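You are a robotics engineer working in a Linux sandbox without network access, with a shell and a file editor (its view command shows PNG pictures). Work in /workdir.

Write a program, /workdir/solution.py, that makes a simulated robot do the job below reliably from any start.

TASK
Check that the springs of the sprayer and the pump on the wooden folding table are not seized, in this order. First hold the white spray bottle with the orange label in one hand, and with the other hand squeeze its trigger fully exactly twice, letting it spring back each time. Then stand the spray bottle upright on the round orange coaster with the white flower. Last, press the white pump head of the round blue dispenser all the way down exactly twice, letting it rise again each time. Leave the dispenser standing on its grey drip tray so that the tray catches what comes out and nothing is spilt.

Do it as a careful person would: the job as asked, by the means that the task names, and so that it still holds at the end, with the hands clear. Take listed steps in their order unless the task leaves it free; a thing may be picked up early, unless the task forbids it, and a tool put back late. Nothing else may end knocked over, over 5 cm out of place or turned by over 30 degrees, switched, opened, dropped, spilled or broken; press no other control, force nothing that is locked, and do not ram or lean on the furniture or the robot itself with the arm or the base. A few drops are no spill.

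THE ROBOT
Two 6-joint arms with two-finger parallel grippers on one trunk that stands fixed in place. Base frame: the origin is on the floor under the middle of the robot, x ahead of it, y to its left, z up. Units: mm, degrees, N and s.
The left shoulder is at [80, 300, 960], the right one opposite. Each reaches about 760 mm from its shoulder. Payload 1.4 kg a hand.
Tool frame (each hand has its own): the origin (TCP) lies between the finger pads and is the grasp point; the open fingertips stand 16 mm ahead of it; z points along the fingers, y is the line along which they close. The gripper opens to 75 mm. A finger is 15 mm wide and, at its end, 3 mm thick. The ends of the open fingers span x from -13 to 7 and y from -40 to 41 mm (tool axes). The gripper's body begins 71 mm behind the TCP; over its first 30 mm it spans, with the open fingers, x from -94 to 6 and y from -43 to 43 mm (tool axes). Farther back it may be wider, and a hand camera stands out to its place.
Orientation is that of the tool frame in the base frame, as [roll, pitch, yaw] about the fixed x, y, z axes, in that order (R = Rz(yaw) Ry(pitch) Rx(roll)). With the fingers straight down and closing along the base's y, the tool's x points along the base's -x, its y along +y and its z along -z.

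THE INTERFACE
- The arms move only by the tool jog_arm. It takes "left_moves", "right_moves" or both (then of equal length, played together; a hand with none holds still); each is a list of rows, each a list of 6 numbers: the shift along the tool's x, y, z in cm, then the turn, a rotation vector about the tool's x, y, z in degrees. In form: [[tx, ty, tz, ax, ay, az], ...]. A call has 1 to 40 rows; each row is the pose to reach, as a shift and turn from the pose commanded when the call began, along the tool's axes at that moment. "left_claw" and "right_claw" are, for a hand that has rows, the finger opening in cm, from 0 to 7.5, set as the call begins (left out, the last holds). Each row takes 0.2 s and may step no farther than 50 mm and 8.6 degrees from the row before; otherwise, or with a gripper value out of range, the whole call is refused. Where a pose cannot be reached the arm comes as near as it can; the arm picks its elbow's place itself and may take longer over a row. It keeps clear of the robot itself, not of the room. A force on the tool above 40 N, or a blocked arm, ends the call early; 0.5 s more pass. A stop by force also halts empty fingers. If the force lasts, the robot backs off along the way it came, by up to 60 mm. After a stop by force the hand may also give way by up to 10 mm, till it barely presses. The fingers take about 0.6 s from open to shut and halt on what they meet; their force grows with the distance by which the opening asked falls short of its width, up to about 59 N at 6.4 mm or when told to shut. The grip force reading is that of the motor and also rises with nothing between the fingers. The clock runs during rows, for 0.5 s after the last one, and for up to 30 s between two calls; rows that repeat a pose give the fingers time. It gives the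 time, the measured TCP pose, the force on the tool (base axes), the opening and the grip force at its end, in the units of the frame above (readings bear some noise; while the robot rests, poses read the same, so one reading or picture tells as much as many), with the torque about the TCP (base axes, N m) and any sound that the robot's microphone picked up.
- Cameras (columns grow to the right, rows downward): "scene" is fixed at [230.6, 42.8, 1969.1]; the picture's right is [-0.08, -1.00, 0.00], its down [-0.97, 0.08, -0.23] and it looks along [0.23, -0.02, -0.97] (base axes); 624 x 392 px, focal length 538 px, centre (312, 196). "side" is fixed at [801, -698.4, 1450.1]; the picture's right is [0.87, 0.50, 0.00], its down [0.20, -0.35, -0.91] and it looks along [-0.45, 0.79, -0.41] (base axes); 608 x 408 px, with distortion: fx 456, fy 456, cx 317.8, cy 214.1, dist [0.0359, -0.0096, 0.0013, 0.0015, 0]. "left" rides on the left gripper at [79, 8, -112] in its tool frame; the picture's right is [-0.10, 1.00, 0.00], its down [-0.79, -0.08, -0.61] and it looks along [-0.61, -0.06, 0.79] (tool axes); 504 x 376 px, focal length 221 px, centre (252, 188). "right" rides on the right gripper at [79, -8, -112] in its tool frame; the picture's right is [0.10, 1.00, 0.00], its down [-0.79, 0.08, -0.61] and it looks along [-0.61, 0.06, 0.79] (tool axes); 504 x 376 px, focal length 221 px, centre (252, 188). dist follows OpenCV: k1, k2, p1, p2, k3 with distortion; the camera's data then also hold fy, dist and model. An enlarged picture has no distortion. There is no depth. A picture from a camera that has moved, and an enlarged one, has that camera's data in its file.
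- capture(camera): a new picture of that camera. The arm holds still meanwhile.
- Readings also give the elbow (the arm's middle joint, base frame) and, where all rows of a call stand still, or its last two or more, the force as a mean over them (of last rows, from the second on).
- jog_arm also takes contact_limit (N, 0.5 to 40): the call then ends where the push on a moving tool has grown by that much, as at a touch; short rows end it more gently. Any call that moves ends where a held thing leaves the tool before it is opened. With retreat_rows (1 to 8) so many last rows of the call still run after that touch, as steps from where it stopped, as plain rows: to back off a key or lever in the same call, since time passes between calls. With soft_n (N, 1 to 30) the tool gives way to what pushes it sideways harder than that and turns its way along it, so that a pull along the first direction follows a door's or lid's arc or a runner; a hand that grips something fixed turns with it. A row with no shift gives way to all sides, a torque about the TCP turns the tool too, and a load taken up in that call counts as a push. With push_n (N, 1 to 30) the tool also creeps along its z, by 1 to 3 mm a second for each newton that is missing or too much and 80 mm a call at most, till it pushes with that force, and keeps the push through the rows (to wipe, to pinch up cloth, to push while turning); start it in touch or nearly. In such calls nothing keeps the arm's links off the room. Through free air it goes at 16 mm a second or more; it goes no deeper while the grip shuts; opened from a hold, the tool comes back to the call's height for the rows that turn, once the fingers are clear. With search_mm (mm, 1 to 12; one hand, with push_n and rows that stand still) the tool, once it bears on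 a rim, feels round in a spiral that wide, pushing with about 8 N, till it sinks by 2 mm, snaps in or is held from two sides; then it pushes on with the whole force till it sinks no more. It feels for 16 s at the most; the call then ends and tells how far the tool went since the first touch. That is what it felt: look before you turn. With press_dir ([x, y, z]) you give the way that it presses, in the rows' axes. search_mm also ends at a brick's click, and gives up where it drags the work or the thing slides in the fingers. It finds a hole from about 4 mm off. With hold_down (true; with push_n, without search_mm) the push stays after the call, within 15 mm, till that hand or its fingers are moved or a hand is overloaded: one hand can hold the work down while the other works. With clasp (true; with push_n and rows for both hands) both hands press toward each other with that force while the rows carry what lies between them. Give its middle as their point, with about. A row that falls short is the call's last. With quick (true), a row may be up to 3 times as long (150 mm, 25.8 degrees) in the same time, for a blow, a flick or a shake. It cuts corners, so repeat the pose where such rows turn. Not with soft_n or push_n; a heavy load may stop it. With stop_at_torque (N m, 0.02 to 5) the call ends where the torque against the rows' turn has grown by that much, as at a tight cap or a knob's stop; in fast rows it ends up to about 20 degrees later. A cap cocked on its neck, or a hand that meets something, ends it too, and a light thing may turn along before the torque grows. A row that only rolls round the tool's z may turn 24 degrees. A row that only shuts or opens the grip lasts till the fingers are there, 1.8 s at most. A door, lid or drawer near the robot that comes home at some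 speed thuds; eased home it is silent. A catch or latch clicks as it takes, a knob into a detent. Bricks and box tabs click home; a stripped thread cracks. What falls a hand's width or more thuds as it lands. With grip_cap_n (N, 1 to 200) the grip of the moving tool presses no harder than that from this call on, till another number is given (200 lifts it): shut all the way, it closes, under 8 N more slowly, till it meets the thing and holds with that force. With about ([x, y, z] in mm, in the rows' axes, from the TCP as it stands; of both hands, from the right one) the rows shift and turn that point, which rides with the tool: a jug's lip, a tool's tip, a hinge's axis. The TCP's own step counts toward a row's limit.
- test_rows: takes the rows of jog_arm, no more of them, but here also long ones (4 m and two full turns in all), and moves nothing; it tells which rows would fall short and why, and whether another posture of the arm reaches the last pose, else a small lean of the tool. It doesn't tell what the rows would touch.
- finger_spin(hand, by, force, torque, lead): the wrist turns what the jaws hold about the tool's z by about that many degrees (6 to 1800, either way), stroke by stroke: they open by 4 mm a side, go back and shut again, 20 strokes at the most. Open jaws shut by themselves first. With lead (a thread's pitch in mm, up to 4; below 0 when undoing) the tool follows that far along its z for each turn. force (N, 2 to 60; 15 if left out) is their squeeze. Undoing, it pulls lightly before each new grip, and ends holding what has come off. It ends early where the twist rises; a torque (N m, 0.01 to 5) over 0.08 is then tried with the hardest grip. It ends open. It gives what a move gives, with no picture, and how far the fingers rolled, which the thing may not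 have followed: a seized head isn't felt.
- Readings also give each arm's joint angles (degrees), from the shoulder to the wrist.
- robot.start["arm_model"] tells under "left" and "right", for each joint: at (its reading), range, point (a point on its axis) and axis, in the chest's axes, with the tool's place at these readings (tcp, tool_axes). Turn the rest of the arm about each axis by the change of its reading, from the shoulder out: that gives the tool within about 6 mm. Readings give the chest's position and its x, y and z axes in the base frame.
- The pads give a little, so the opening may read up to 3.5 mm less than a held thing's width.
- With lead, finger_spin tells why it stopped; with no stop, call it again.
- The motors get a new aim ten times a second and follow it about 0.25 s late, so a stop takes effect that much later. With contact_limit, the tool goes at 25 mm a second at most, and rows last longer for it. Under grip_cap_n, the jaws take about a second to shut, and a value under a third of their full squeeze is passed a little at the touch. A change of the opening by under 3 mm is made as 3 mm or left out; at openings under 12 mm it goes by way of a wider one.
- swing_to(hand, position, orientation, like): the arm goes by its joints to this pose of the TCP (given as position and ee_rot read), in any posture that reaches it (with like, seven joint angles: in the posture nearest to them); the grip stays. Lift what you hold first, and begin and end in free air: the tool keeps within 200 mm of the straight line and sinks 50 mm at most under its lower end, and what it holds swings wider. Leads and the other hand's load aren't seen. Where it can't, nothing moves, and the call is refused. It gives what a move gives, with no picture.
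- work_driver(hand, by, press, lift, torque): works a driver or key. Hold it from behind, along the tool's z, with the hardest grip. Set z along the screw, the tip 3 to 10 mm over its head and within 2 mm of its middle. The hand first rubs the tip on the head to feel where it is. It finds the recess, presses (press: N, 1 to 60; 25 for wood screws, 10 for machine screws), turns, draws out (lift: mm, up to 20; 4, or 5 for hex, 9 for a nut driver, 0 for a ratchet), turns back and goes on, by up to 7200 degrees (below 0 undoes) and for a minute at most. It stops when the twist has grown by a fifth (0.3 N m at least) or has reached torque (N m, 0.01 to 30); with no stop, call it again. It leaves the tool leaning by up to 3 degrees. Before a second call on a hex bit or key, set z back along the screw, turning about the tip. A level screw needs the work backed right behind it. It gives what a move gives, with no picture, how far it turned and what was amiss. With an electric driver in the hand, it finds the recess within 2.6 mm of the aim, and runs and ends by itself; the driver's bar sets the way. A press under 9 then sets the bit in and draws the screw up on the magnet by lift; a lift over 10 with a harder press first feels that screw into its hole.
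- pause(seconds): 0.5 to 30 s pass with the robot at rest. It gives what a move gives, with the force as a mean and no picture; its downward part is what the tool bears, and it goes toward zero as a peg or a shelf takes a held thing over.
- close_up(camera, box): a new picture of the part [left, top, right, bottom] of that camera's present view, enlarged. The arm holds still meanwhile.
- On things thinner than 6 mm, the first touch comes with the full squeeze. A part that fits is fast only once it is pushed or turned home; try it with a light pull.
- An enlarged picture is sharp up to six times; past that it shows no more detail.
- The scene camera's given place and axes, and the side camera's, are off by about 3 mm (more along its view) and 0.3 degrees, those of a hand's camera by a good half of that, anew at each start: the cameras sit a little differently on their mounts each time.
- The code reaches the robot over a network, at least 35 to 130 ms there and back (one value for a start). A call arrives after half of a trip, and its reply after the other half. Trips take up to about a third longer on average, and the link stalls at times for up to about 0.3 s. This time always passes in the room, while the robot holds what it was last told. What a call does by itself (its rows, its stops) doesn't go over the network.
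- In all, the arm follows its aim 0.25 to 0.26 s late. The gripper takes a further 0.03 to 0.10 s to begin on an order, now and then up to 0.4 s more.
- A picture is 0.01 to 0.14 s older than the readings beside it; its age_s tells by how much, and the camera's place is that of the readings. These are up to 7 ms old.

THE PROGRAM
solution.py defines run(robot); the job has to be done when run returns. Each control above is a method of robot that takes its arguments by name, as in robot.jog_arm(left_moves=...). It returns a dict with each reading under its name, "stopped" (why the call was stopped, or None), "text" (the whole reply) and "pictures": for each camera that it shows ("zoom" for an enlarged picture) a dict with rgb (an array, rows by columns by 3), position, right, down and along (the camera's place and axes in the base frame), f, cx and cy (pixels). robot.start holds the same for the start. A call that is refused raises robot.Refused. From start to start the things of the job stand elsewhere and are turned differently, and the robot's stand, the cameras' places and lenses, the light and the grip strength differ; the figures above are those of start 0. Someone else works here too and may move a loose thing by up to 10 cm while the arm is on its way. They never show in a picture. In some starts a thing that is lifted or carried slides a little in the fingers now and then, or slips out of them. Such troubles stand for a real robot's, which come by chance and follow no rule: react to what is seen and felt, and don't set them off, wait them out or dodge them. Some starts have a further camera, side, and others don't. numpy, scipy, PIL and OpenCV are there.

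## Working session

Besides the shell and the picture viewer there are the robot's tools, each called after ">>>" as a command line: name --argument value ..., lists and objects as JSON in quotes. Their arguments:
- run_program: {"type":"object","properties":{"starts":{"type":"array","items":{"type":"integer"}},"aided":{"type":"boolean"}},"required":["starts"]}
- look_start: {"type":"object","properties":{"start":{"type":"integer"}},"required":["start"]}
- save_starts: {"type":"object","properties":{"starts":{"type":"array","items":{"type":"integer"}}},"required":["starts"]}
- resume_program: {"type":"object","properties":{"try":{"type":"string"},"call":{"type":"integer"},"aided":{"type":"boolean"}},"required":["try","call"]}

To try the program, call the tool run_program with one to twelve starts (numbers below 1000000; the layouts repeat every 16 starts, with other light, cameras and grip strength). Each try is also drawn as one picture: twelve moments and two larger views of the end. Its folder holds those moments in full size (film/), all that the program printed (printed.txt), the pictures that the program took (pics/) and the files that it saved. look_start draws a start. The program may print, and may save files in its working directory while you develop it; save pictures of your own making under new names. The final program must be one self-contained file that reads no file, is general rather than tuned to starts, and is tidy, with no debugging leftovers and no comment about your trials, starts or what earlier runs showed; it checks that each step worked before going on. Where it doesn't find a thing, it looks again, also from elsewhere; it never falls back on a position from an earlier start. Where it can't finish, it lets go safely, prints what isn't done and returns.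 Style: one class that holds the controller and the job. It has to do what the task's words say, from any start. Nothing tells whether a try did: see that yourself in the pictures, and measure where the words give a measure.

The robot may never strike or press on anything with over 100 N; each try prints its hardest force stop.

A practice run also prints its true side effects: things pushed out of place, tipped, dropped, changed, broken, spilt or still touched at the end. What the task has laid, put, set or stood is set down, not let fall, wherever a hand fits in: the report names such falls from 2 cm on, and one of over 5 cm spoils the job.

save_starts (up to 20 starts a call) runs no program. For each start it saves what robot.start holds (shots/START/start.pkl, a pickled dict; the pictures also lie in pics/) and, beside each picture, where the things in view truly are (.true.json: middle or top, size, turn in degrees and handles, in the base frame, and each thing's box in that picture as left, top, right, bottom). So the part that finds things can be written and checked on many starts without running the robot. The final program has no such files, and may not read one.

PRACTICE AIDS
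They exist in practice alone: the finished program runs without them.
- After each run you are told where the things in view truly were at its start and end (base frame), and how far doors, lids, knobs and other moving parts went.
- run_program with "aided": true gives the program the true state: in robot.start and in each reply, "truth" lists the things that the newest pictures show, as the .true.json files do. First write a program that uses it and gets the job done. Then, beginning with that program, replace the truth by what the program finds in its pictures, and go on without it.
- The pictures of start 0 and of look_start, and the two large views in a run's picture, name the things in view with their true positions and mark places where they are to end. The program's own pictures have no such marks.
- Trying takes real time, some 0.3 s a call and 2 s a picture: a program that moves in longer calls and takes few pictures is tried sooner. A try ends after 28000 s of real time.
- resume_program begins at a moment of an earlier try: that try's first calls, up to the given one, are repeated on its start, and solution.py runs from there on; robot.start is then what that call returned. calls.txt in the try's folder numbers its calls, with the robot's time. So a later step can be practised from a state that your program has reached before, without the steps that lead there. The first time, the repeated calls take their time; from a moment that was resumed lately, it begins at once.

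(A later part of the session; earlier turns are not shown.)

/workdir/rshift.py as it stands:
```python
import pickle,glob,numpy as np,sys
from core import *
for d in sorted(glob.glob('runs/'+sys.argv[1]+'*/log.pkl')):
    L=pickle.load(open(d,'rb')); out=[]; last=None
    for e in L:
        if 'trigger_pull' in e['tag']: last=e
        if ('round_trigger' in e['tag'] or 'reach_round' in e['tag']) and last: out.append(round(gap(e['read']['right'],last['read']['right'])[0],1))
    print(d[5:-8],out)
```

>>> run_program --starts '[20020,20011,20023,20024,20027,20007,20015,9019,7014,6005]' --aided true

```text
start 20020: the program ran to its end; ended at 212 s after 194 calls; force stops 0; side effects: none; picture: runs/034_start20020/film.png
truly, at the start (base frame, mm): stain spray middle [535.0, -32.0, 1015.0], turned -141.0 degrees; stain spray trigger middle [563.0, -9.0, 1105.0], turned to -0.0 degrees (shut 0.0, open 20.0); orange felt coaster with transfer middle [525.0, -232.0, 882.0], turned -29.0 degrees; detergent pump middle [620.0, 205.0, 1076.0], slid to -0.0 (shut 0.0, open 18.0); odds and ends tray middle [620.0, 203.0, 895.0], turned 90.0 degrees; detergent dispenser middle [620.0, 228.0, 980.0], turned 0.0 degrees; stain kit drawer middle [647.0, 360.0, 750.0], slid to 0.0 (shut 0.0, open 336.0); kitchen scale tare button middle [714.0, -257.0, 899.0], slid to -0.0 (shut 0.0, open 2.0); stain brush middle [720.0, 368.0, 897.0], turned -80.0 degrees; blue washcloth middle [543.0, -602.0, 883.0], its own corners [[436.0, -505.0, 883.0], [444.0, -703.0, 883.0], [643.0, -695.0, 884.0], [635.0, -498.0, 884.0]], 100% lying open; sock drawer middle [647.0, -80.0, 750.0], slid to -0.0 (shut 0.0, open 336.0); spare pacs drawer middle [647.0,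 -520.0, 750.0], slid to 0.0 (shut 0.0, open 336.0); sponge middle [720.0, 498.0, 896.0]; kitchen scale middle [800.0, -202.0, 889.0], turned -90.0 degrees; brass door key middle [835.0, 345.0, 881.0], turned -70.0 degrees
truly, at the end (base frame, mm): stain spray middle [531.0, -229.0, 1020.0], turned -171.0 degrees; stain spray trigger middle [567.0, -223.0, 1110.0], turned to -0.0 degrees (shut 0.0, open 20.0); orange felt coaster with transfer middle [525.0, -232.0, 882.0], turned -29.0 degrees; detergent pump middle [619.0, 214.0, 1076.0], slid to -0.0 (shut 0.0, open 18.0); detergent dispenser middle [620.0, 237.0, 980.0], turned -2.0 degrees; odds and ends tray middle [620.0, 204.0, 895.0], turned 90.0 degrees; blue washcloth middle [543.0, -602.0, 883.0], its own corners [[436.0, -505.0, 883.0], [444.0, -703.0, 883.0], [643.0, -695.0, 884.0], [635.0, -498.0, 884.0]], 100% lying open; stain brush middle [720.0, 368.0, 897.0], turned -80.0 degrees; kitchen scale tare button middle [714.0, -257.0, 899.0], slid to -0.0 (shut 0.0, open 2.0)
truly, parts that move: stain spray trigger turns from 0 (shut) to 20 (open) degrees: -0 at the start, -0 to 20 on the way, -0 at the end; detergent pump slides from 0 (shut) to 18 (open) mm: -0 at the start, -0 to 18 on the way, -0 at the end; stain kit drawer slides from 0 (shut) to 336 (open) mm: 0 at the start, 0 to 0 on the way, 0 at the end; kitchen scale tare button slides from 0 (shut) to 2 (open) mm: -0 at the start, -0 to -0 on the way, -0 at the end; sock drawer slides from 0 (shut) to 336 (open) mm: -0 at the start, -0 to -0 on the way, -0 at the end; spare pacs drawer slides from 0 (shut) to 336 (open) mm: 0 at the start, 0 to 0 on the way, 0 at the end
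The job is done.

start 20011: the program ran to its end; ended at 226 s after 199 calls; force stops 0; side effects: none; picture: runs/034_start20011/film.png
truly, at the start (base frame, mm): stain spray middle [514.0, -21.0, 1015.0], turned 170.0 degrees; stain spray trigger middle [551.0, -28.0, 1105.0], turned to -0.0 degrees (shut 0.0, open 20.0); orange felt coaster with transfer middle [596.0, -272.0, 882.0], turned -86.0 degrees; detergent pump middle [620.0, 217.0, 1076.0], slid to -0.0 (shut 0.0, open 18.0); odds and ends tray middle [620.0, 215.0, 895.0], turned 90.0 degrees; detergent dispenser middle [620.0, 240.0, 980.0], turned 0.0 degrees; stain kit drawer middle [647.0, 360.0, 750.0], slid to 0.0 (shut 0.0, open 336.0); kitchen scale tare button middle [714.0, -245.0, 899.0], slid to -0.0 (shut 0.0, open 2.0); stain brush middle [720.0, 380.0, 897.0], turned -80.0 degrees; blue washcloth middle [543.0, -602.0, 883.0], its own corners [[436.0, -505.0, 883.0], [444.0, -703.0, 883.0], [643.0, -695.0, 884.0], [635.0, -498.0, 884.0]], 100% lying open; sock drawer middle [647.0, -80.0, 750.0], slid to -0.0 (shut 0.0, open 336.0); spare pacs drawer middle [647.0, -520.0, 750.0], slid to 0.0 (shut 0.0, open 336.0); sponge middle [720.0, 510.0, 896.0]; kitchen scale middle [800.0, -190.0, 889.0], turned -90.0 degrees; brass door key middle [835.0, 345.0, 881.0], turned -70.0 degrees
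truly, at the end (base frame, mm): stain spray middle [597.0, -270.0, 1020.0], turned -176.0 degrees; stain spray trigger middle [633.0, -267.0, 1110.0], turned to -0.0 degrees (shut 0.0, open 20.0); orange felt coaster with transfer middle [596.0, -272.0, 882.0], turned -86.0 degrees; detergent pump middle [619.0, 227.0, 1076.0], slid to -0.0 (shut 0.0, open 18.0); detergent dispenser middle [620.0, 249.0, 980.0], turned -1.0 degrees; odds and ends tray middle [620.0, 216.0, 895.0], turned 90.0 degrees; blue washcloth middle [543.0, -602.0, 883.0], its own corners [[436.0, -505.0, 883.0], [444.0, -703.0, 883.0], [643.0, -695.0, 884.0], [635.0, -498.0, 884.0]], 100% lying open; stain brush middle [720.0, 380.0, 897.0], turned -80.0 degrees
truly, parts that move: stain spray trigger turns from 0 (shut) to 20 (open) degrees: -0 at the start, -0 to 20 on the way, -0 at the end; detergent pump slides from 0 (shut) to 18 (open) mm: -0 at the start, -0 to 18 on the way, -0 at the end; stain kit drawer slides from 0 (shut) to 336 (open) mm: 0 at the start, 0 to 0 on the way, 0 at the end; kitchen scale tare button slides from 0 (shut) to 2 (open) mm: -0 at the start, -0 to -0 on the way, -0 at the end; sock drawer slides from 0 (shut) to 336 (open) mm: -0 at the start, -0 to -0 on the way, -0 at the end; spare pacs drawer slides from 0 (shut) to 336 (open) mm: 0 at the start, 0 to 0 on the way, 0 at the end; clothes peg leg turns from 0 (shut) to 22 (open) degrees: -0 at the start, -0 to -0 on the way, -0 at the end; clothes peg leg turns from 0 (shut) to 22 (open) degrees: -0 at the start, -0 to -0 on the way, -0 at the end
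The job is done.

start 20023: the program ran to its end; ended at 219 s after 197 calls; force stops 0; side effects: none; picture: runs/034_start20023/film.png
truly, at the start (base frame, mm): stain spray middle [508.0, -79.0, 1015.0], turned 3.0 degrees; stain spray trigger middle [471.0, -81.0, 1105.0], turned to -0.0 degrees (shut 0.0, open 20.0); orange felt coaster with transfer middle [444.0, -324.0, 882.0], turned -112.0 degrees; detergent pump middle [537.0, 177.0, 1076.0], slid to -0.0 (shut 0.0, open 18.0); odds and ends tray middle [537.0, 175.0, 895.0], turned 90.0 degrees; detergent dispenser middle [537.0, 200.0, 980.0], turned 0.0 degrees; kitchen scale tare button middle [631.0, -285.0, 899.0], slid to -0.0 (shut 0.0, open 2.0); stain kit drawer middle [597.0, 360.0, 750.0], slid to 0.0 (shut 0.0, open 336.0); stain brush middle [637.0, 340.0, 897.0], turned -80.0 degrees; blue washcloth middle [493.0, -602.0, 883.0], its own corners [[386.0, -505.0, 883.0], [394.0, -703.0, 883.0], [593.0, -695.0, 884.0], [585.0, -498.0, 884.0]], 100% lying open; sponge middle [637.0, 470.0, 896.0]; sock drawer middle [597.0, -80.0, 750.0], slid to -0.0 (shut 0.0, open 336.0); spare pacs drawer middle [597.0, -520.0, 750.0], slid to 0.0 (shut 0.0, open 336.0); kitchen scale middle [717.0, -230.0, 889.0], turned -90.0 degrees
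truly, at the end (base frame, mm): stain spray middle [447.0, -325.0, 1020.0], turned -5.0 degrees; stain spray trigger middle [411.0, -322.0, 1110.0], turned to -0.0 degrees (shut 0.0, open 20.0); orange felt coaster with transfer middle [444.0, -324.0, 882.0], turned -112.0 degrees; detergent pump middle [537.0, 186.0, 1076.0], slid to -0.0 (shut 0.0, open 18.0); detergent dispenser middle [537.0, 209.0, 980.0], turned -1.0 degrees; odds and ends tray middle [537.0, 176.0, 895.0], turned 90.0 degrees; kitchen scale tare button middle [631.0, -285.0, 899.0], slid to -0.0 (shut 0.0, open 2.0); stain brush middle [637.0, 340.0, 897.0], turned -80.0 degrees; blue washcloth middle [493.0, -602.0, 883.0], its own corners [[386.0, -505.0, 883.0], [394.0, -703.0, 883.0], [593.0, -695.0, 884.0], [585.0, -498.0, 884.0]], 100% lying open; sponge middle [637.0, 470.0, 896.0]
truly, parts that move: stain spray trigger turns from 0 (shut) to 20 (open) degrees: -0 at the start, -0 to 20 on the way, -0 at the end; detergent pump slides from 0 (shut) to 18 (open) mm: -0 at the start, -0 to 18 on the way, -0 at the end; kitchen scale tare button slides from 0 (shut) to 2 (open) mm: -0 at the start, -0 to -0 on the way, -0 at the end; stain kit drawer slides from 0 (shut) to 336 (open) mm: 0 at the start, 0 to 0 on the way, 0 at the end; sock drawer slides from 0 (shut) to 336 (open) mm: -0 at the start, -0 to -0 on the way, -0 at the end; spare pacs drawer slides from 0 (shut) to 336 (open) mm: 0 at the start, 0 to 0 on the way, 0 at the end; clothes peg leg turns from 0 (shut) to 22 (open) degrees: -0 at the start, -0 to -0 on the way, -0 at the end; clothes peg leg turns from 0 (shut) to 22 (open) degrees: -0 at the start, -0 to -0 on the way, -0 at the end
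The job is done.

start 20024: the program ran to its end; ended at 251 s after 236 calls; force stops 0; side effects: none; picture: runs/034_start20024/film.png
truly, at the start (base frame, mm): stain spray middle [638.0, 5.0, 1015.0], turned 135.0 degrees; stain spray trigger middle [663.0, -21.0, 1105.0], turned to -0.0 degrees (shut 0.0, open 20.0); orange felt coaster with transfer middle [585.0, -251.0, 882.0], turned -31.0 degrees; detergent pump middle [720.0, 217.0, 1076.0], slid to -0.0 (shut 0.0, open 18.0); blue washcloth middle [643.0, -502.0, 883.0], its own corners [[536.0, -405.0, 883.0], [544.0, -603.0, 883.0], [743.0, -595.0, 884.0], [735.0, -398.0, 884.0]], 100% lying open; odds and ends tray middle [720.0, 215.0, 895.0], turned 90.0 degrees; detergent dispenser middle [720.0, 240.0, 980.0], turned 0.0 degrees; spare pacs drawer middle [747.0, -420.0, 750.0], slid to 0.0 (shut 0.0, open 336.0); stain kit drawer middle [747.0, 460.0, 750.0], slid to 0.0 (shut 0.0, open 336.0); kitchen scale tare button middle [814.0, -245.0, 899.0], slid to -0.0 (shut 0.0, open 2.0); stain brush middle [820.0, 380.0, 897.0], turned -80.0 degrees
truly, at the end (base frame, mm): stain spray middle [592.0, -251.0, 1020.0], turned -173.0 degrees; stain spray trigger middle [628.0, -246.0, 1110.0], turned to -0.0 degrees (shut 0.0, open 20.0); orange felt coaster with transfer middle [585.0, -251.0, 882.0], turned -31.0 degrees; detergent pump middle [720.0, 225.0, 1076.0], slid to -0.0 (shut 0.0, open 18.0); blue washcloth middle [643.0, -502.0, 883.0], its own corners [[536.0, -405.0, 883.0], [544.0, -603.0, 883.0], [743.0, -595.0, 884.0], [735.0, -398.0, 884.0]], 100% lying open; detergent dispenser middle [720.0, 248.0, 980.0], turned -2.0 degrees
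truly, parts that move: stain spray trigger turns from 0 (shut) to 20 (open) degrees: -0 at the start, -0 to 20 on the way, -0 at the end; detergent pump slides from 0 (shut) to 18 (open) mm: -0 at the start, -0 to 18 on the way, -0 at the end; spare pacs drawer slides from 0 (shut) to 336 (open) mm: 0 at the start, 0 to 0 on the way, 0 at the end; stain kit drawer slides from 0 (shut) to 336 (open) mm: 0 at the start, 0 to 0 on the way, 0 at the end; kitchen scale tare button slides from 0 (shut) to 2 (open) mm: -0 at the start, -0 to -0 on the way, -0 at the end; sock drawer slides from 0 (shut) to 336 (open) mm: -0 at the start, -0 to -0 on the way, -0 at the end
The job is done.

start 20027: the program ran to its end; ended at 204 s after 198 calls; force stops 0; side effects: none; picture: runs/034_start20027/film.png
truly, at the start (base frame, mm): stain spray middle [514.0, -21.0, 1015.0], turned 170.0 degrees; stain spray trigger middle [551.0, -28.0, 1105.0], turned to -0.0 degrees (shut 0.0, open 20.0); orange felt coaster with transfer middle [596.0, -272.0, 882.0], turned -86.0 degrees; detergent pump middle [620.0, 217.0, 1076.0], slid to -0.0 (shut 0.0, open 18.0); odds and ends tray middle [620.0, 215.0, 895.0], turned 90.0 degrees; detergent dispenser middle [620.0, 240.0, 980.0], turned 0.0 degrees; stain kit drawer middle [647.0, 360.0, 750.0], slid to 0.0 (shut 0.0, open 336.0); kitchen scale tare button middle [714.0, -245.0, 899.0], slid to -0.0 (shut 0.0, open 2.0); stain brush middle [720.0, 380.0, 897.0], turned -80.0 degrees; blue washcloth middle [543.0, -602.0, 883.0], its own corners [[436.0, -505.0, 883.0], [444.0, -703.0, 883.0], [643.0, -695.0, 884.0], [635.0, -498.0, 884.0]], 100% lying open; sock drawer middle [647.0, -80.0, 750.0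], slid to -0.0 (shut 0.0, open 336.0); spare pacs drawer middle [647.0, -520.0, 750.0], slid to 0.0 (shut 0.0, open 336.0); sponge middle [720.0, 510.0, 896.0]; kitchen scale middle [800.0, -190.0, 889.0], turned -90.0 degrees; brass door key middle [835.0, 345.0, 881.0], turned -70.0 degrees
truly, at the end (base frame, mm): stain spray middle [591.0, -282.0, 1020.0], turned -177.0 degrees; stain spray trigger middle [627.0, -280.0, 1110.0], turned to -0.0 degrees (shut 0.0, open 20.0); orange felt coaster with transfer middle [596.0, -272.0, 882.0], turned -86.0 degrees; detergent pump middle [620.0, 227.0, 1076.0], slid to -0.0 (shut 0.0, open 18.0); detergent dispenser middle [620.0, 250.0, 980.0], turned -2.0 degrees; odds and ends tray middle [620.0, 216.0, 895.0], turned 90.0 degrees; blue washcloth middle [543.0, -602.0, 883.0], its own corners [[436.0, -505.0, 883.0], [444.0, -703.0, 883.0], [643.0, -695.0, 884.0], [635.0, -498.0, 884.0]], 100% lying open
truly, parts that move: stain spray trigger turns from 0 (shut) to 20 (open) degrees: -0 at the start, -0 to 20 on the way, -0 at the end; detergent pump slides from 0 (shut) to 18 (open) mm: -0 at the start, -0 to 18 on the way, -0 at the end; stain kit drawer slides from 0 (shut) to 336 (open) mm: 0 at the start, 0 to 0 on the way, 0 at the end; kitchen scale tare button slides from 0 (shut) to 2 (open) mm: -0 at the start, -0 to -0 on the way, -0 at the end; sock drawer slides from 0 (shut) to 336 (open) mm: -0 at the start, -0 to -0 on the way, -0 at the end; spare pacs drawer slides from 0 (shut) to 336 (open) mm: 0 at the start, 0 to 0 on the way, 0 at the end; clothes peg leg turns from 0 (shut) to 22 (open) degrees: -0 at the start, -0 to -0 on the way, -0 at the end; clothes peg leg turns from 0 (shut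) to 22 (open) degrees: -0 at the start, -0 to -0 on the way, -0 at the end
The job is done.

start 20007: the program ran to its end; ended at 199 s after 188 calls; force stops 0; side effects: none; picture: runs/034_start20007/film.png
truly, at the start (base frame, mm): stain spray middle [508.0, -79.0, 1015.0], turned 3.0 degrees; stain spray trigger middle [471.0, -81.0, 1105.0], turned to -0.0 degrees (shut 0.0, open 20.0); orange felt coaster with transfer middle [444.0, -324.0, 882.0], turned -112.0 degrees; detergent pump middle [537.0, 177.0, 1076.0], slid to -0.0 (shut 0.0, open 18.0); odds and ends tray middle [537.0, 175.0, 895.0], turned 90.0 degrees; detergent dispenser middle [537.0, 200.0, 980.0], turned 0.0 degrees; kitchen scale tare button middle [631.0, -285.0, 899.0], slid to -0.0 (shut 0.0, open 2.0); stain kit drawer middle [597.0, 360.0, 750.0], slid to 0.0 (shut 0.0, open 336.0); stain brush middle [637.0, 340.0, 897.0], turned -80.0 degrees; blue washcloth middle [493.0, -602.0, 883.0], its own corners [[386.0, -505.0, 883.0], [394.0, -703.0, 883.0], [593.0, -695.0, 884.0], [585.0, -498.0, 884.0]], 100% lying open; sponge middle [637.0, 470.0, 896.0]; spare pacs drawer middle [597.0, -520.0, 750.0], slid to 0.0 (shut 0.0, open 336.0); sock drawer middle [597.0, -80.0, 750.0], slid to -0.0 (shut 0.0, open 336.0); kitchen scale middle [717.0, -230.0, 889.0], turned -90.0 degrees
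truly, at the end (base frame, mm): stain spray middle [444.0, -324.0, 1020.0], turned -4.0 degrees; stain spray trigger middle [408.0, -321.0, 1110.0], turned to -0.0 degrees (shut 0.0, open 20.0); orange felt coaster with transfer middle [444.0, -324.0, 882.0], turned -112.0 degrees; detergent pump middle [537.0, 186.0, 1076.0], slid to -0.0 (shut 0.0, open 18.0); detergent dispenser middle [537.0, 209.0, 980.0], turned 0.0 degrees; odds and ends tray middle [537.0, 176.0, 895.0], turned 90.0 degrees; kitchen scale tare button middle [631.0, -285.0, 899.0], slid to -0.0 (shut 0.0, open 2.0); stain brush middle [637.0, 340.0, 897.0], turned -80.0 degrees; blue washcloth middle [493.0, -602.0, 883.0], its own corners [[386.0, -505.0, 883.0], [394.0, -703.0, 883.0], [593.0, -695.0, 884.0], [585.0, -498.0, 884.0]], 100% lying open; sponge middle [637.0, 470.0, 896.0]
truly, parts that move: stain spray trigger turns from 0 (shut) to 20 (open) degrees: -0 at the start, -0 to 20 on the way, -0 at the end; detergent pump slides from 0 (shut) to 18 (open) mm: -0 at the start, -0 to 18 on the way, -0 at the end; kitchen scale tare button slides from 0 (shut) to 2 (open) mm: -0 at the start, -0 to -0 on the way, -0 at the end; stain kit drawer slides from 0 (shut) to 336 (open) mm: 0 at the start, 0 to 0 on the way, 0 at the end; spare pacs drawer slides from 0 (shut) to 336 (open) mm: 0 at the start, 0 to 0 on the way, 0 at the end; sock drawer slides from 0 (shut) to 336 (open) mm: -0 at the start, -0 to -0 on the way, -0 at the end; clothes peg leg turns from 0 (shut) to 22 (open) degrees: -0 at the start, -0 to -0 on the way, -0 at the end; clothes peg leg turns from 0 (shut) to 22 (open) degrees: -0 at the start, -0 to -0 on the way, -0 at the end
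The job is done.

start 20015: the program ran to its end; ended at 253 s after 225 calls; force stops 0; side effects: none; picture: runs/034_start20015/film.png
truly, at the start (base frame, mm): stain spray middle [597.0, -86.0, 1015.0], turned -133.0 degrees; stain spray trigger middle [622.0, -59.0, 1105.0], turned to -0.0 degrees (shut 0.0, open 20.0); orange felt coaster with transfer middle [559.0, -247.0, 882.0], turned 45.0 degrees; detergent pump middle [590.0, 127.0, 1076.0], slid to -0.0 (shut 0.0, open 18.0); detergent dispenser middle [590.0, 150.0, 980.0], turned 0.0 degrees; odds and ends tray middle [590.0, 125.0, 895.0], turned 90.0 degrees; stain kit drawer middle [647.0, 310.0, 750.0], slid to 0.0 (shut 0.0, open 336.0); kitchen scale tare button middle [684.0, -335.0, 899.0], slid to -0.0 (shut 0.0, open 2.0); stain brush middle [690.0, 290.0, 897.0], turned -80.0 degrees; sponge middle [690.0, 420.0, 896.0]; sock drawer middle [647.0, -130.0, 750.0], slid to -0.0 (shut 0.0, open 336.0); kitchen scale middle [770.0, -280.0, 889.0], turned -90.0 degrees; blue washcloth middle [543.0, -652.0, 883.0], its own corners [[436.0, -555.0, 883.0], [444.0, -753.0, 883.0], [643.0, -745.0, 884.0], [635.0, -548.0, 884.0]], 100% lying open; spare pacs drawer middle [647.0, -570.0, 750.0], slid to 0.0 (shut 0.0, open 336.0); dosing cup middle [800.0, 460.0, 910.0], turned -90.0 degrees; brass door key middle [835.0, 295.0, 881.0], turned -70.0 degrees
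truly, at the end (base frame, mm): stain spray middle [564.0, -236.0, 1020.0], turned -174.0 degrees; stain spray trigger middle [600.0, -232.0, 1110.0], turned to -0.0 degrees (shut 0.0, open 20.0); orange felt coaster with transfer middle [559.0, -247.0, 882.0], turned 45.0 degrees; detergent pump middle [590.0, 136.0, 1076.0], slid to -0.0 (shut 0.0, open 18.0); detergent dispenser middle [590.0, 159.0, 980.0], turned -1.0 degrees; odds and ends tray middle [590.0, 126.0, 895.0], turned 90.0 degrees; kitchen scale tare button middle [684.0, -335.0, 899.0], slid to -0.0 (shut 0.0, open 2.0); stain brush middle [690.0, 290.0, 897.0], turned -80.0 degrees; blue washcloth middle [543.0, -652.0, 883.0], its own corners [[436.0, -555.0, 883.0], [444.0, -753.0, 883.0], [643.0, -745.0, 884.0], [635.0, -548.0, 884.0]], 100% lying open
truly, parts that move: stain spray trigger turns from 0 (shut) to 20 (open) degrees: -0 at the start, -0 to 20 on the way, -0 at the end; detergent pump slides from 0 (shut) to 18 (open) mm: -0 at the start, -0 to 18 on the way, -0 at the end; stain kit drawer slides from 0 (shut) to 336 (open) mm: 0 at the start, 0 to 0 on the way, 0 at the end; kitchen scale tare button slides from 0 (shut) to 2 (open) mm: -0 at the start, -0 to -0 on the way, -0 at the end; sock drawer slides from 0 (shut) to 336 (open) mm: -0 at the start, -0 to -0 on the way, -0 at the end; spare pacs drawer slides from 0 (shut) to 336 (open) mm: 0 at the start, 0 to 0 on the way, 0 at the end; clothes peg leg turns from 0 (shut) to 22 (open) degrees: -0 at the start, -0 to -0 on the way, -0 at the end; clothes peg leg turns from 0 (shut) to 22 (open) degrees: -0 at the start, -0 to -0 on the way, -0 at the end
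Trying again: the bottle has slid far down in the fingers.
The job is done.

start 9019: the program ran to its end; ended at 261 s after 243 calls; force stops 0; side effects: none; picture: runs/034_start9019/film.png
truly, at the start (base frame, mm): stain spray middle [514.0, -21.0, 1015.0], turned 170.0 degrees; stain spray trigger middle [551.0, -28.0, 1105.0], turned to -0.0 degrees (shut 0.0, open 20.0); orange felt coaster with transfer middle [596.0, -272.0, 882.0], turned -86.0 degrees; detergent pump middle [620.0, 217.0, 1076.0], slid to -0.0 (shut 0.0, open 18.0); odds and ends tray middle [620.0, 215.0, 895.0], turned 90.0 degrees; detergent dispenser middle [620.0, 240.0, 980.0], turned 0.0 degrees; stain kit drawer middle [647.0, 360.0, 750.0], slid to 0.0 (shut 0.0, open 336.0); kitchen scale tare button middle [714.0, -245.0, 899.0], slid to -0.0 (shut 0.0, open 2.0); stain brush middle [720.0, 380.0, 897.0], turned -80.0 degrees; blue washcloth middle [543.0, -602.0, 883.0], its own corners [[436.0, -505.0, 883.0], [444.0, -703.0, 883.0], [643.0, -695.0, 884.0], [635.0, -498.0, 884.0]], 100% lying open; sock drawer middle [647.0, -80.0, 750.0], slid to -0.0 (shut 0.0, open 336.0); spare pacs drawer middle [647.0, -520.0, 750.0], slid to 0.0 (shut 0.0, open 336.0); sponge middle [720.0, 510.0, 896.0]; kitchen scale middle [800.0, -190.0, 889.0], turned -90.0 degrees; brass door key middle [835.0, 345.0, 881.0], turned -70.0 degrees
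truly, at the end (base frame, mm): stain spray middle [596.0, -266.0, 1020.0], turned -176.0 degrees; stain spray trigger middle [632.0, -264.0, 1110.0], turned to -0.0 degrees (shut 0.0, open 20.0); orange felt coaster with transfer middle [596.0, -272.0, 882.0], turned -86.0 degrees; detergent pump middle [619.0, 227.0, 1076.0], slid to -0.0 (shut 0.0, open 18.0); detergent dispenser middle [620.0, 250.0, 980.0], turned -2.0 degrees; odds and ends tray middle [620.0, 216.0, 895.0], turned 90.0 degrees; blue washcloth middle [543.0, -602.0, 883.0], its own corners [[436.0, -505.0, 883.0], [444.0, -703.0, 883.0], [643.0, -695.0, 884.0], [635.0, -498.0, 884.0]], 100% lying open
truly, parts that move: stain spray trigger turns from 0 (shut) to 20 (open) degrees: -0 at the start, -0 to 20 on the way, -0 at the end; detergent pump slides from 0 (shut) to 18 (open) mm: -0 at the start, -0 to 18 on the way, -0 at the end; stain kit drawer slides from 0 (shut) to 336 (open) mm: 0 at the start, 0 to 0 on the way, 0 at the end; kitchen scale tare button slides from 0 (shut) to 2 (open) mm: -0 at the start, -0 to -0 on the way, -0 at the end; sock drawer slides from 0 (shut) to 336 (open) mm: -0 at the start, -0 to -0 on the way, -0 at the end; spare pacs drawer slides from 0 (shut) to 336 (open) mm: 0 at the start, 0 to 0 on the way, 0 at the end; clothes peg leg turns from 0 (shut) to 22 (open) degrees: -0 at the start, -0 to -0 on the way, -0 at the end; clothes peg leg turns from 0 (shut) to 22 (open) degrees: -0 at the start, -0 to -0 on the way, -0 at the end
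Trying again: the right arm was stopped: stopped in row 5 (right hand): the held thing left the tool; the commanded pose is now the measured one.
The job is done.

start 7014: the program ran to its end; ended at 206 s after 189 calls; force stops 0; side effects: none; picture: runs/034_start7014/film.png
truly, at the start (base frame, mm): stain spray middle [610.0, -32.0, 1015.0], turned 7.0 degrees; stain spray trigger middle [573.0, -37.0, 1105.0], turned to -0.0 degrees (shut 0.0, open 20.0); orange felt coaster with transfer middle [554.0, -250.0, 882.0], turned 105.0 degrees; detergent pump middle [563.0, 127.0, 1076.0], slid to -0.0 (shut 0.0, open 18.0); detergent dispenser middle [563.0, 150.0, 980.0], turned 0.0 degrees; odds and ends tray middle [563.0, 125.0, 895.0], turned 90.0 degrees; kitchen scale tare button middle [657.0, -335.0, 899.0], slid to -0.0 (shut 0.0, open 2.0); stain brush middle [663.0, 290.0, 897.0], turned -80.0 degrees; stain kit drawer middle [647.0, 310.0, 750.0], slid to 0.0 (shut 0.0, open 336.0); sponge middle [663.0, 420.0, 896.0]; sock drawer middle [647.0, -130.0, 750.0], slid to -0.0 (shut 0.0, open 336.0); kitchen scale middle [743.0, -280.0, 889.0], turned -90.0 degrees; blue washcloth middle [543.0, -652.0, 883.0], its own corners [[436.0, -555.0, 883.0], [444.0, -753.0, 883.0], [643.0, -745.0, 884.0], [635.0, -548.0, 884.0]], 100% lying open; spare pacs drawer middle [647.0, -570.0, 750.0], slid to 0.0 (shut 0.0, open 336.0); dosing cup middle [773.0, 460.0, 910.0], turned -90.0 degrees; brass door key middle [835.0, 295.0, 881.0], turned -70.0 degrees
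truly, at the end (base frame, mm): stain spray middle [555.0, -252.0, 1020.0], turned 6.0 degrees; stain spray trigger middle [519.0, -256.0, 1110.0], turned to -0.0 degrees (shut 0.0, open 20.0); orange felt coaster with transfer middle [554.0, -250.0, 882.0], turned 105.0 degrees; detergent pump middle [563.0, 135.0, 1076.0], slid to -0.0 (shut 0.0, open 18.0); detergent dispenser middle [563.0, 158.0, 980.0], turned -1.0 degrees; kitchen scale tare button middle [657.0, -335.0, 899.0], slid to -0.0 (shut 0.0, open 2.0); odds and ends tray middle [563.0, 126.0, 895.0], turned 90.0 degrees; stain brush middle [663.0, 290.0, 897.0], turned -80.0 degrees; sponge middle [663.0, 420.0, 896.0]; blue washcloth middle [543.0, -652.0, 883.0], its own corners [[436.0, -555.0, 883.0], [444.0, -753.0, 883.0], [643.0, -745.0, 884.0], [635.0, -548.0, 884.0]], 100% lying open
truly, parts that move: stain spray trigger turns from 0 (shut) to 20 (open) degrees: -0 at the start, -0 to 20 on the way, -0 at the end; detergent pump slides from 0 (shut) to 18 (open) mm: -0 at the start, -0 to 18 on the way, -0 at the end; kitchen scale tare button slides from 0 (shut) to 2 (open) mm: -0 at the start, -0 to -0 on the way, -0 at the end; stain kit drawer slides from 0 (shut) to 336 (open) mm: 0 at the start, 0 to 0 on the way, 0 at the end; sock drawer slides from 0 (shut) to 336 (open) mm: -0 at the start, -0 to -0 on the way, -0 at the end; spare pacs drawer slides from 0 (shut) to 336 (open) mm: 0 at the start, 0 to 0 on the way, 0 at the end; clothes peg leg turns from 0 (shut) to 22 (open) degrees: -0 at the start, -0 to -0 on the way, -0 at the end; clothes peg leg turns from 0 (shut) to 22 (open) degrees: -0 at the start, -0 to -0 on the way, -0 at the end
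The job is done.

start 6005: the program ran to its end; ended at 194 s after 192 calls; force stops 0; side effects: none; picture: runs/034_start6005/film.png
truly, at the start (base frame, mm): stain spray middle [537.0, 22.0, 1015.0], turned 6.0 degrees; stain spray trigger middle [500.0, 18.0, 1105.0], turned to -0.0 degrees (shut 0.0, open 20.0); orange felt coaster with transfer middle [457.0, -80.0, 882.0], turned 177.0 degrees; detergent pump middle [559.0, 177.0, 1076.0], slid to -0.0 (shut 0.0, open 18.0); odds and ends tray middle [559.0, 175.0, 895.0], turned 90.0 degrees; detergent dispenser middle [559.0, 200.0, 980.0], turned 0.0 degrees; stain brush middle [659.0, 340.0, 897.0], turned -80.0 degrees; stain kit drawer middle [647.0, 360.0, 750.0], slid to 0.0 (shut 0.0, open 336.0); sponge middle [659.0, 470.0, 896.0]; blue washcloth middle [543.0, -602.0, 883.0], its own corners [[436.0, -505.0, 883.0], [444.0, -703.0, 883.0], [643.0, -695.0, 884.0], [635.0, -498.0, 884.0]], 100% lying open; kitchen scale middle [739.0, -230.0, 889.0], turned -90.0 degrees; spare pacs drawer middle [647.0, -520.0, 750.0], slid to 0.0 (shut 0.0, open 336.0); sock drawer middle [647.0, -80.0, 750.0], slid to -0.0 (shut 0.0, open 336.0); dosing cup middle [769.0, 510.0, 910.0], turned -90.0 degrees; brass door key middle [835.0, 345.0, 881.0], turned -70.0 degrees
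truly, at the end (base frame, mm): stain spray middle [452.0, -81.0, 1020.0], turned 29.0 degrees; stain spray trigger middle [420.0, -99.0, 1110.0], turned to -0.0 degrees (shut 0.0, open 20.0); orange felt coaster with transfer middle [457.0, -80.0, 882.0], turned 177.0 degrees; detergent pump middle [558.0, 187.0, 1076.0], slid to -0.0 (shut 0.0, open 18.0); detergent dispenser middle [559.0, 209.0, 980.0], turned -1.0 degrees; odds and ends tray middle [559.0, 176.0, 895.0], turned 90.0 degrees; stain brush middle [659.0, 340.0, 897.0], turned -80.0 degrees; sponge middle [659.0, 470.0, 896.0]; blue washcloth middle [543.0, -602.0, 883.0], its own corners [[436.0, -505.0, 883.0], [444.0, -703.0, 883.0], [643.0, -695.0, 884.0], [635.0, -498.0, 884.0]], 100% lying open
truly, parts that move: stain spray trigger turns from 0 (shut) to 20 (open) degrees: -0 at the start, -0 to 20 on the way, -0 at the end; detergent pump slides from 0 (shut) to 18 (open) mm: -0 at the start, -0 to 18 on the way, -0 at the end; stain kit drawer slides from 0 (shut) to 336 (open) mm: 0 at the start, 0 to 0 on the way, 0 at the end; spare pacs drawer slides from 0 (shut) to 336 (open) mm: 0 at the start, 0 to 0 on the way, 0 at the end; sock drawer slides from 0 (shut) to 336 (open) mm: -0 at the start, -0 to -0 on the way, -0 at the end; kitchen scale tare button slides from 0 (shut) to 2 (open) mm: -0 at the start, -0 to -0 on the way, -0 at the end; clothes peg leg turns from 0 (shut) to 22 (open) degrees: -0 at the start, -0 to -0 on the way, -0 at the end; clothes peg leg turns from 0 (shut) to 22 (open) degrees: -0 at the start, -0 to -0 on the way, -0 at the end
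The job is done.
```

```bash
cd /workdir && python sm.py 034 | cut -c1-260; grep ALIGN runs/034*/dev.txt; python rshift.py 034 | sed 's/np.float64//g'
```

```text
034_start6005 t 193.7 trig 20.0 -0.0 20.0 -0.0 w 53.1 52.5 | pull -0.8 -1.0 0.8 | pump 18.0 -0.0 18.0 -0.0 dep 18.3 17.7 | off -5 -1 tilt 0
      low: measure#27=0.1 measure#30=0.3 sight#31=0.56
      in: [[-1, 0, 1], [0, -3, 0]] nudge [(6.25, [-9.55, 0.15])] maxdrift 0.17 disp 559.0, 209.0, 980.0, -1.0, 0 tray 559.0, 175.0
034_start7014 t 205.3 trig 20.0 -0.0 20.0 -0.0 w 52.4 52.7 | pull 0.8 0.3 -1.6 | pump 18.0 -0.0 18.0 -0.0 dep 17.9 17.9 | off 0 -3 tilt 0
      low: measure#28=0 sight#29=0.48
      in: [[2, 2, 0], [0, -1, -1]] nudge [(5.75, [-7.96, -0.03])] maxdrift 0.11 disp 563.0, 157.0, 980.0, -1.0, 0 tray 563.0, 125.0
034_start9019 t 260.0 trig 20.0 -0.0 20.0 -0.0 w 53.5 53.2 | pull -0.7 -1.3 -0.7 | pump 18.0 -0.0 18.0 -0.0 dep 20.0 19.9 | off 0 5 tilt 0
      !!! Trying again: the right arm was stopped: stopped in row 5 (right hand): the held thing left the tool; the commanded pose is now the measured one.
      low: measure#34=0
      in: [[1, 1, -2], [4, 3, -1]] nudge [(6.75, [-9.61, 0.1])] maxdrift 0.1 disp 620.0, 250.0, 980.0, -2.0, 0 tray 620.0, 215.0
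034_start20007 t 198.5 trig 20.0 -0.0 20.0 -0.0 w 52.6 52.6 | pull -1.4 -1.4 -1.5 | pump 18.0 -0.0 18.0 -0.0 dep 18.2 17.5 | off 0 0 tilt 0
      low: measure#7=0.24
      in: [[2, 0, 0], [-1, 1, -1]] nudge [(5.5, [-8.74, -0.06])] maxdrift 0.09 disp 537.0, 209.0, 980.0, 0.0, 0 tray 537.0, 175.0
034_start20011 t 224.9 trig 20.0 -0.0 20.0 -0.0 w 53.0 53.0 | pull -0.8 -0.5 -1.1 | pump 18.0 -0.0 18.0 -0.0 dep 20.1 20.0 | off -1 3 tilt 0
      low: measure#27=0.42 sight#30=0.4
      in: [[2, 0, -1], [2, 2, -3]] nudge [(7.0, [-9.18, -0.33])] maxdrift 0.36 disp 620.0, 247.0, 980.0, -1.0, 0 tray 620.0, 215.0
034_start20015 t 251.5 trig 20.0 -0.0 20.0 -0.0 w 52.8 52.8 | pull -0.7 -0.7 -1.2 | pump 18.0 -0.0 18.0 -0.0 dep 17.6 16.2 | off 5 11 tilt 0
      !!! Trying again: the bottle has slid far down in the fingers.
      low: sight#35=0.05
      in: [[0, -1, -2], [-1, -3, -1]] nudge [(6.25, [-8.53, 0.06])] maxdrift 0.09 disp 590.0, 157.0, 980.0, -1.0, 0 tray 590.0, 125.0
034_start20020 t 211.2 trig 20.0 -0.0 20.0 -0.0 w 53.3 53.4 | pull -0.9 -0.4 -0.4 | pump 18.0 -0.0 18.0 -0.0 dep 18.7 18.5 | off 6 3 tilt 0
      low: 
      in: [[-1, 3, 0], [-3, 3, -2]] nudge [(7.0, [-8.44, -0.04])] maxdrift 0.17 disp 620.0, 237.0, 980.0, -2.0, 0 tray 620.0, 203.0
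034_start20023 t 217.7 trig 20.0 -0.0 20.0 -0.0 w 52.8 53.2 | pull 0.3 -0.8 -1.1 | pump 18.0 -0.0 18.0 -0.0 dep 18.9 18.6 | off 3 -1 tilt 0
      low: measure#7=0 measure#8=0.19 measure#10=0 measure#11=0 measure#13=0.57 measure#15=0.58
      in: [[4, 2, -1], [2, -1, -1]] nudge [(6.0, [-9.07, 0.32])] maxdrift 0.32 disp 537.0, 209.0, 980.0, -1.0, 0 tray 537.0, 175.0
034_start20024 t 250.4 trig 20.0 -0.0 20.0 -0.0 w 52.6 52.8 | pull -1.6 -1.9 -1.7 | pump 18.0 -0.0 18.0 -0.0 dep 18.4 18.1 | off 7 1 tilt 0
      low: measure#58=0.59
      in: [[2, 0, 0], [1, 2, -2]] nudge [(6.75, [-8.22, 0.48])] maxdrift 0.48 disp 720.0, 248.0, 980.0, -2.0, 0 tray 720.0, 215.0
034_start20027 t 203.5 trig 20.0 -0.0 20.0 -0.0 w 52.4 52.4 | pull -0.1 -0.4 -0.2 | pump 18.0 -0.0 18.0 -0.0 dep 16.7 16.7 | off -5 -10 tilt 0
      low: sight#29=0.59
      in: [[2, 0, -1], [2, 2, -1]] nudge [(6.5, [-9.82, 0.21])] maxdrift 0.21 disp 620.0, 250.0, 980.0, -2.0, 0 tray 620.0, 215.0
runs/034_start20007/dev.txt:   ALIGN {'scene': [0.0, 0.0, 0.0], 'side': [2.7, 2.6, 0.0]} {'scene': 1.0, 'right': 1.0, 'left': 1.0, 'side': 1.0}
runs/034_start20011/dev.txt:   ALIGN {'scene': [0.0, 0.0, 0.0], 'side': [5.0, 10.0, 0.0]} {'scene': 1.0, 'right': 1.0, 'left': 1.0, 'side': 1.0}
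runs/034_start20015/dev.txt:   ALIGN {'scene': [0.0, 0.0, 0.0], 'side': [3.4, 1.6, 0.0]} {'scene': 1.0, 'right': 1.0, 'left': 1.0, 'side': 1.0}
runs/034_start20020/dev.txt:   ALIGN {'scene': [0.0, 0.0, 0.0], 'side': [-1.1, -4.5, 0.0]} {'scene': 1.0, 'right': 1.0, 'left': 1.0, 'side': 1.0}
runs/034_start20023/dev.txt:   ALIGN {'scene': [0.0, 0.0, 0.0], 'side': [-1.0, 3.5, 0.0]} {'scene': 1.0, 'right': 1.0, 'left': 1.0, 'side': 1.0}
runs/034_start20024/dev.txt:   ALIGN {'scene': [0.0, 0.0, 0.0], 'side': [3.0, 20.6, 0.0]} {'scene': 1.0, 'right': 1.0, 'left': 1.0, 'side': 1.0}
runs/034_start20027/dev.txt:   ALIGN {'scene': [0.0, 0.0, 0.0], 'side': [6.0, 22.1, 0.0]} {'scene': 1.0, 'right': 1.0, 'left': 1.0, 'side': 1.0}
runs/034_start6005/dev.txt:   ALIGN {'scene': [0.0, 0.0, 0.0], 'side': [6.0, -12.5, 0.0]} {'scene': 1.0, 'right': 1.0, 'left': 1.0, 'side': 1.0}
runs/034_start7014/dev.txt:   ALIGN {'scene': [0.0, 0.0, 0.0], 'side': [2.1, -14.6, 0.0]} {'scene': 1.0, 'right': 1.0, 'left': 1.0, 'side': 1.0}
runs/034_start9019/dev.txt:   ALIGN {'scene': [0.0, 0.0, 0.0], 'side': [6.0, 9.1, 0.0]} {'scene': 1.0, 'right': 1.0, 'left': 1.0, 'side': 1.47}
034_start20007 [(0.0), (0.0)]
034_start20011 [(0.2), (0.5)]
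034_start20015 [(0.1), (0.1)]
034_start20020 [(0.0), (0.3)]
034_start20023 [(0.0), (0.1)]
034_start20024 [(0.0), (0.0)]
034_start20027 [(0.0), (0.1)]
034_start6005 [(0.0), (0.0)]
034_start7014 [(0.1), (0.0)]
034_start9019 [(0.5), (0.0)]
```

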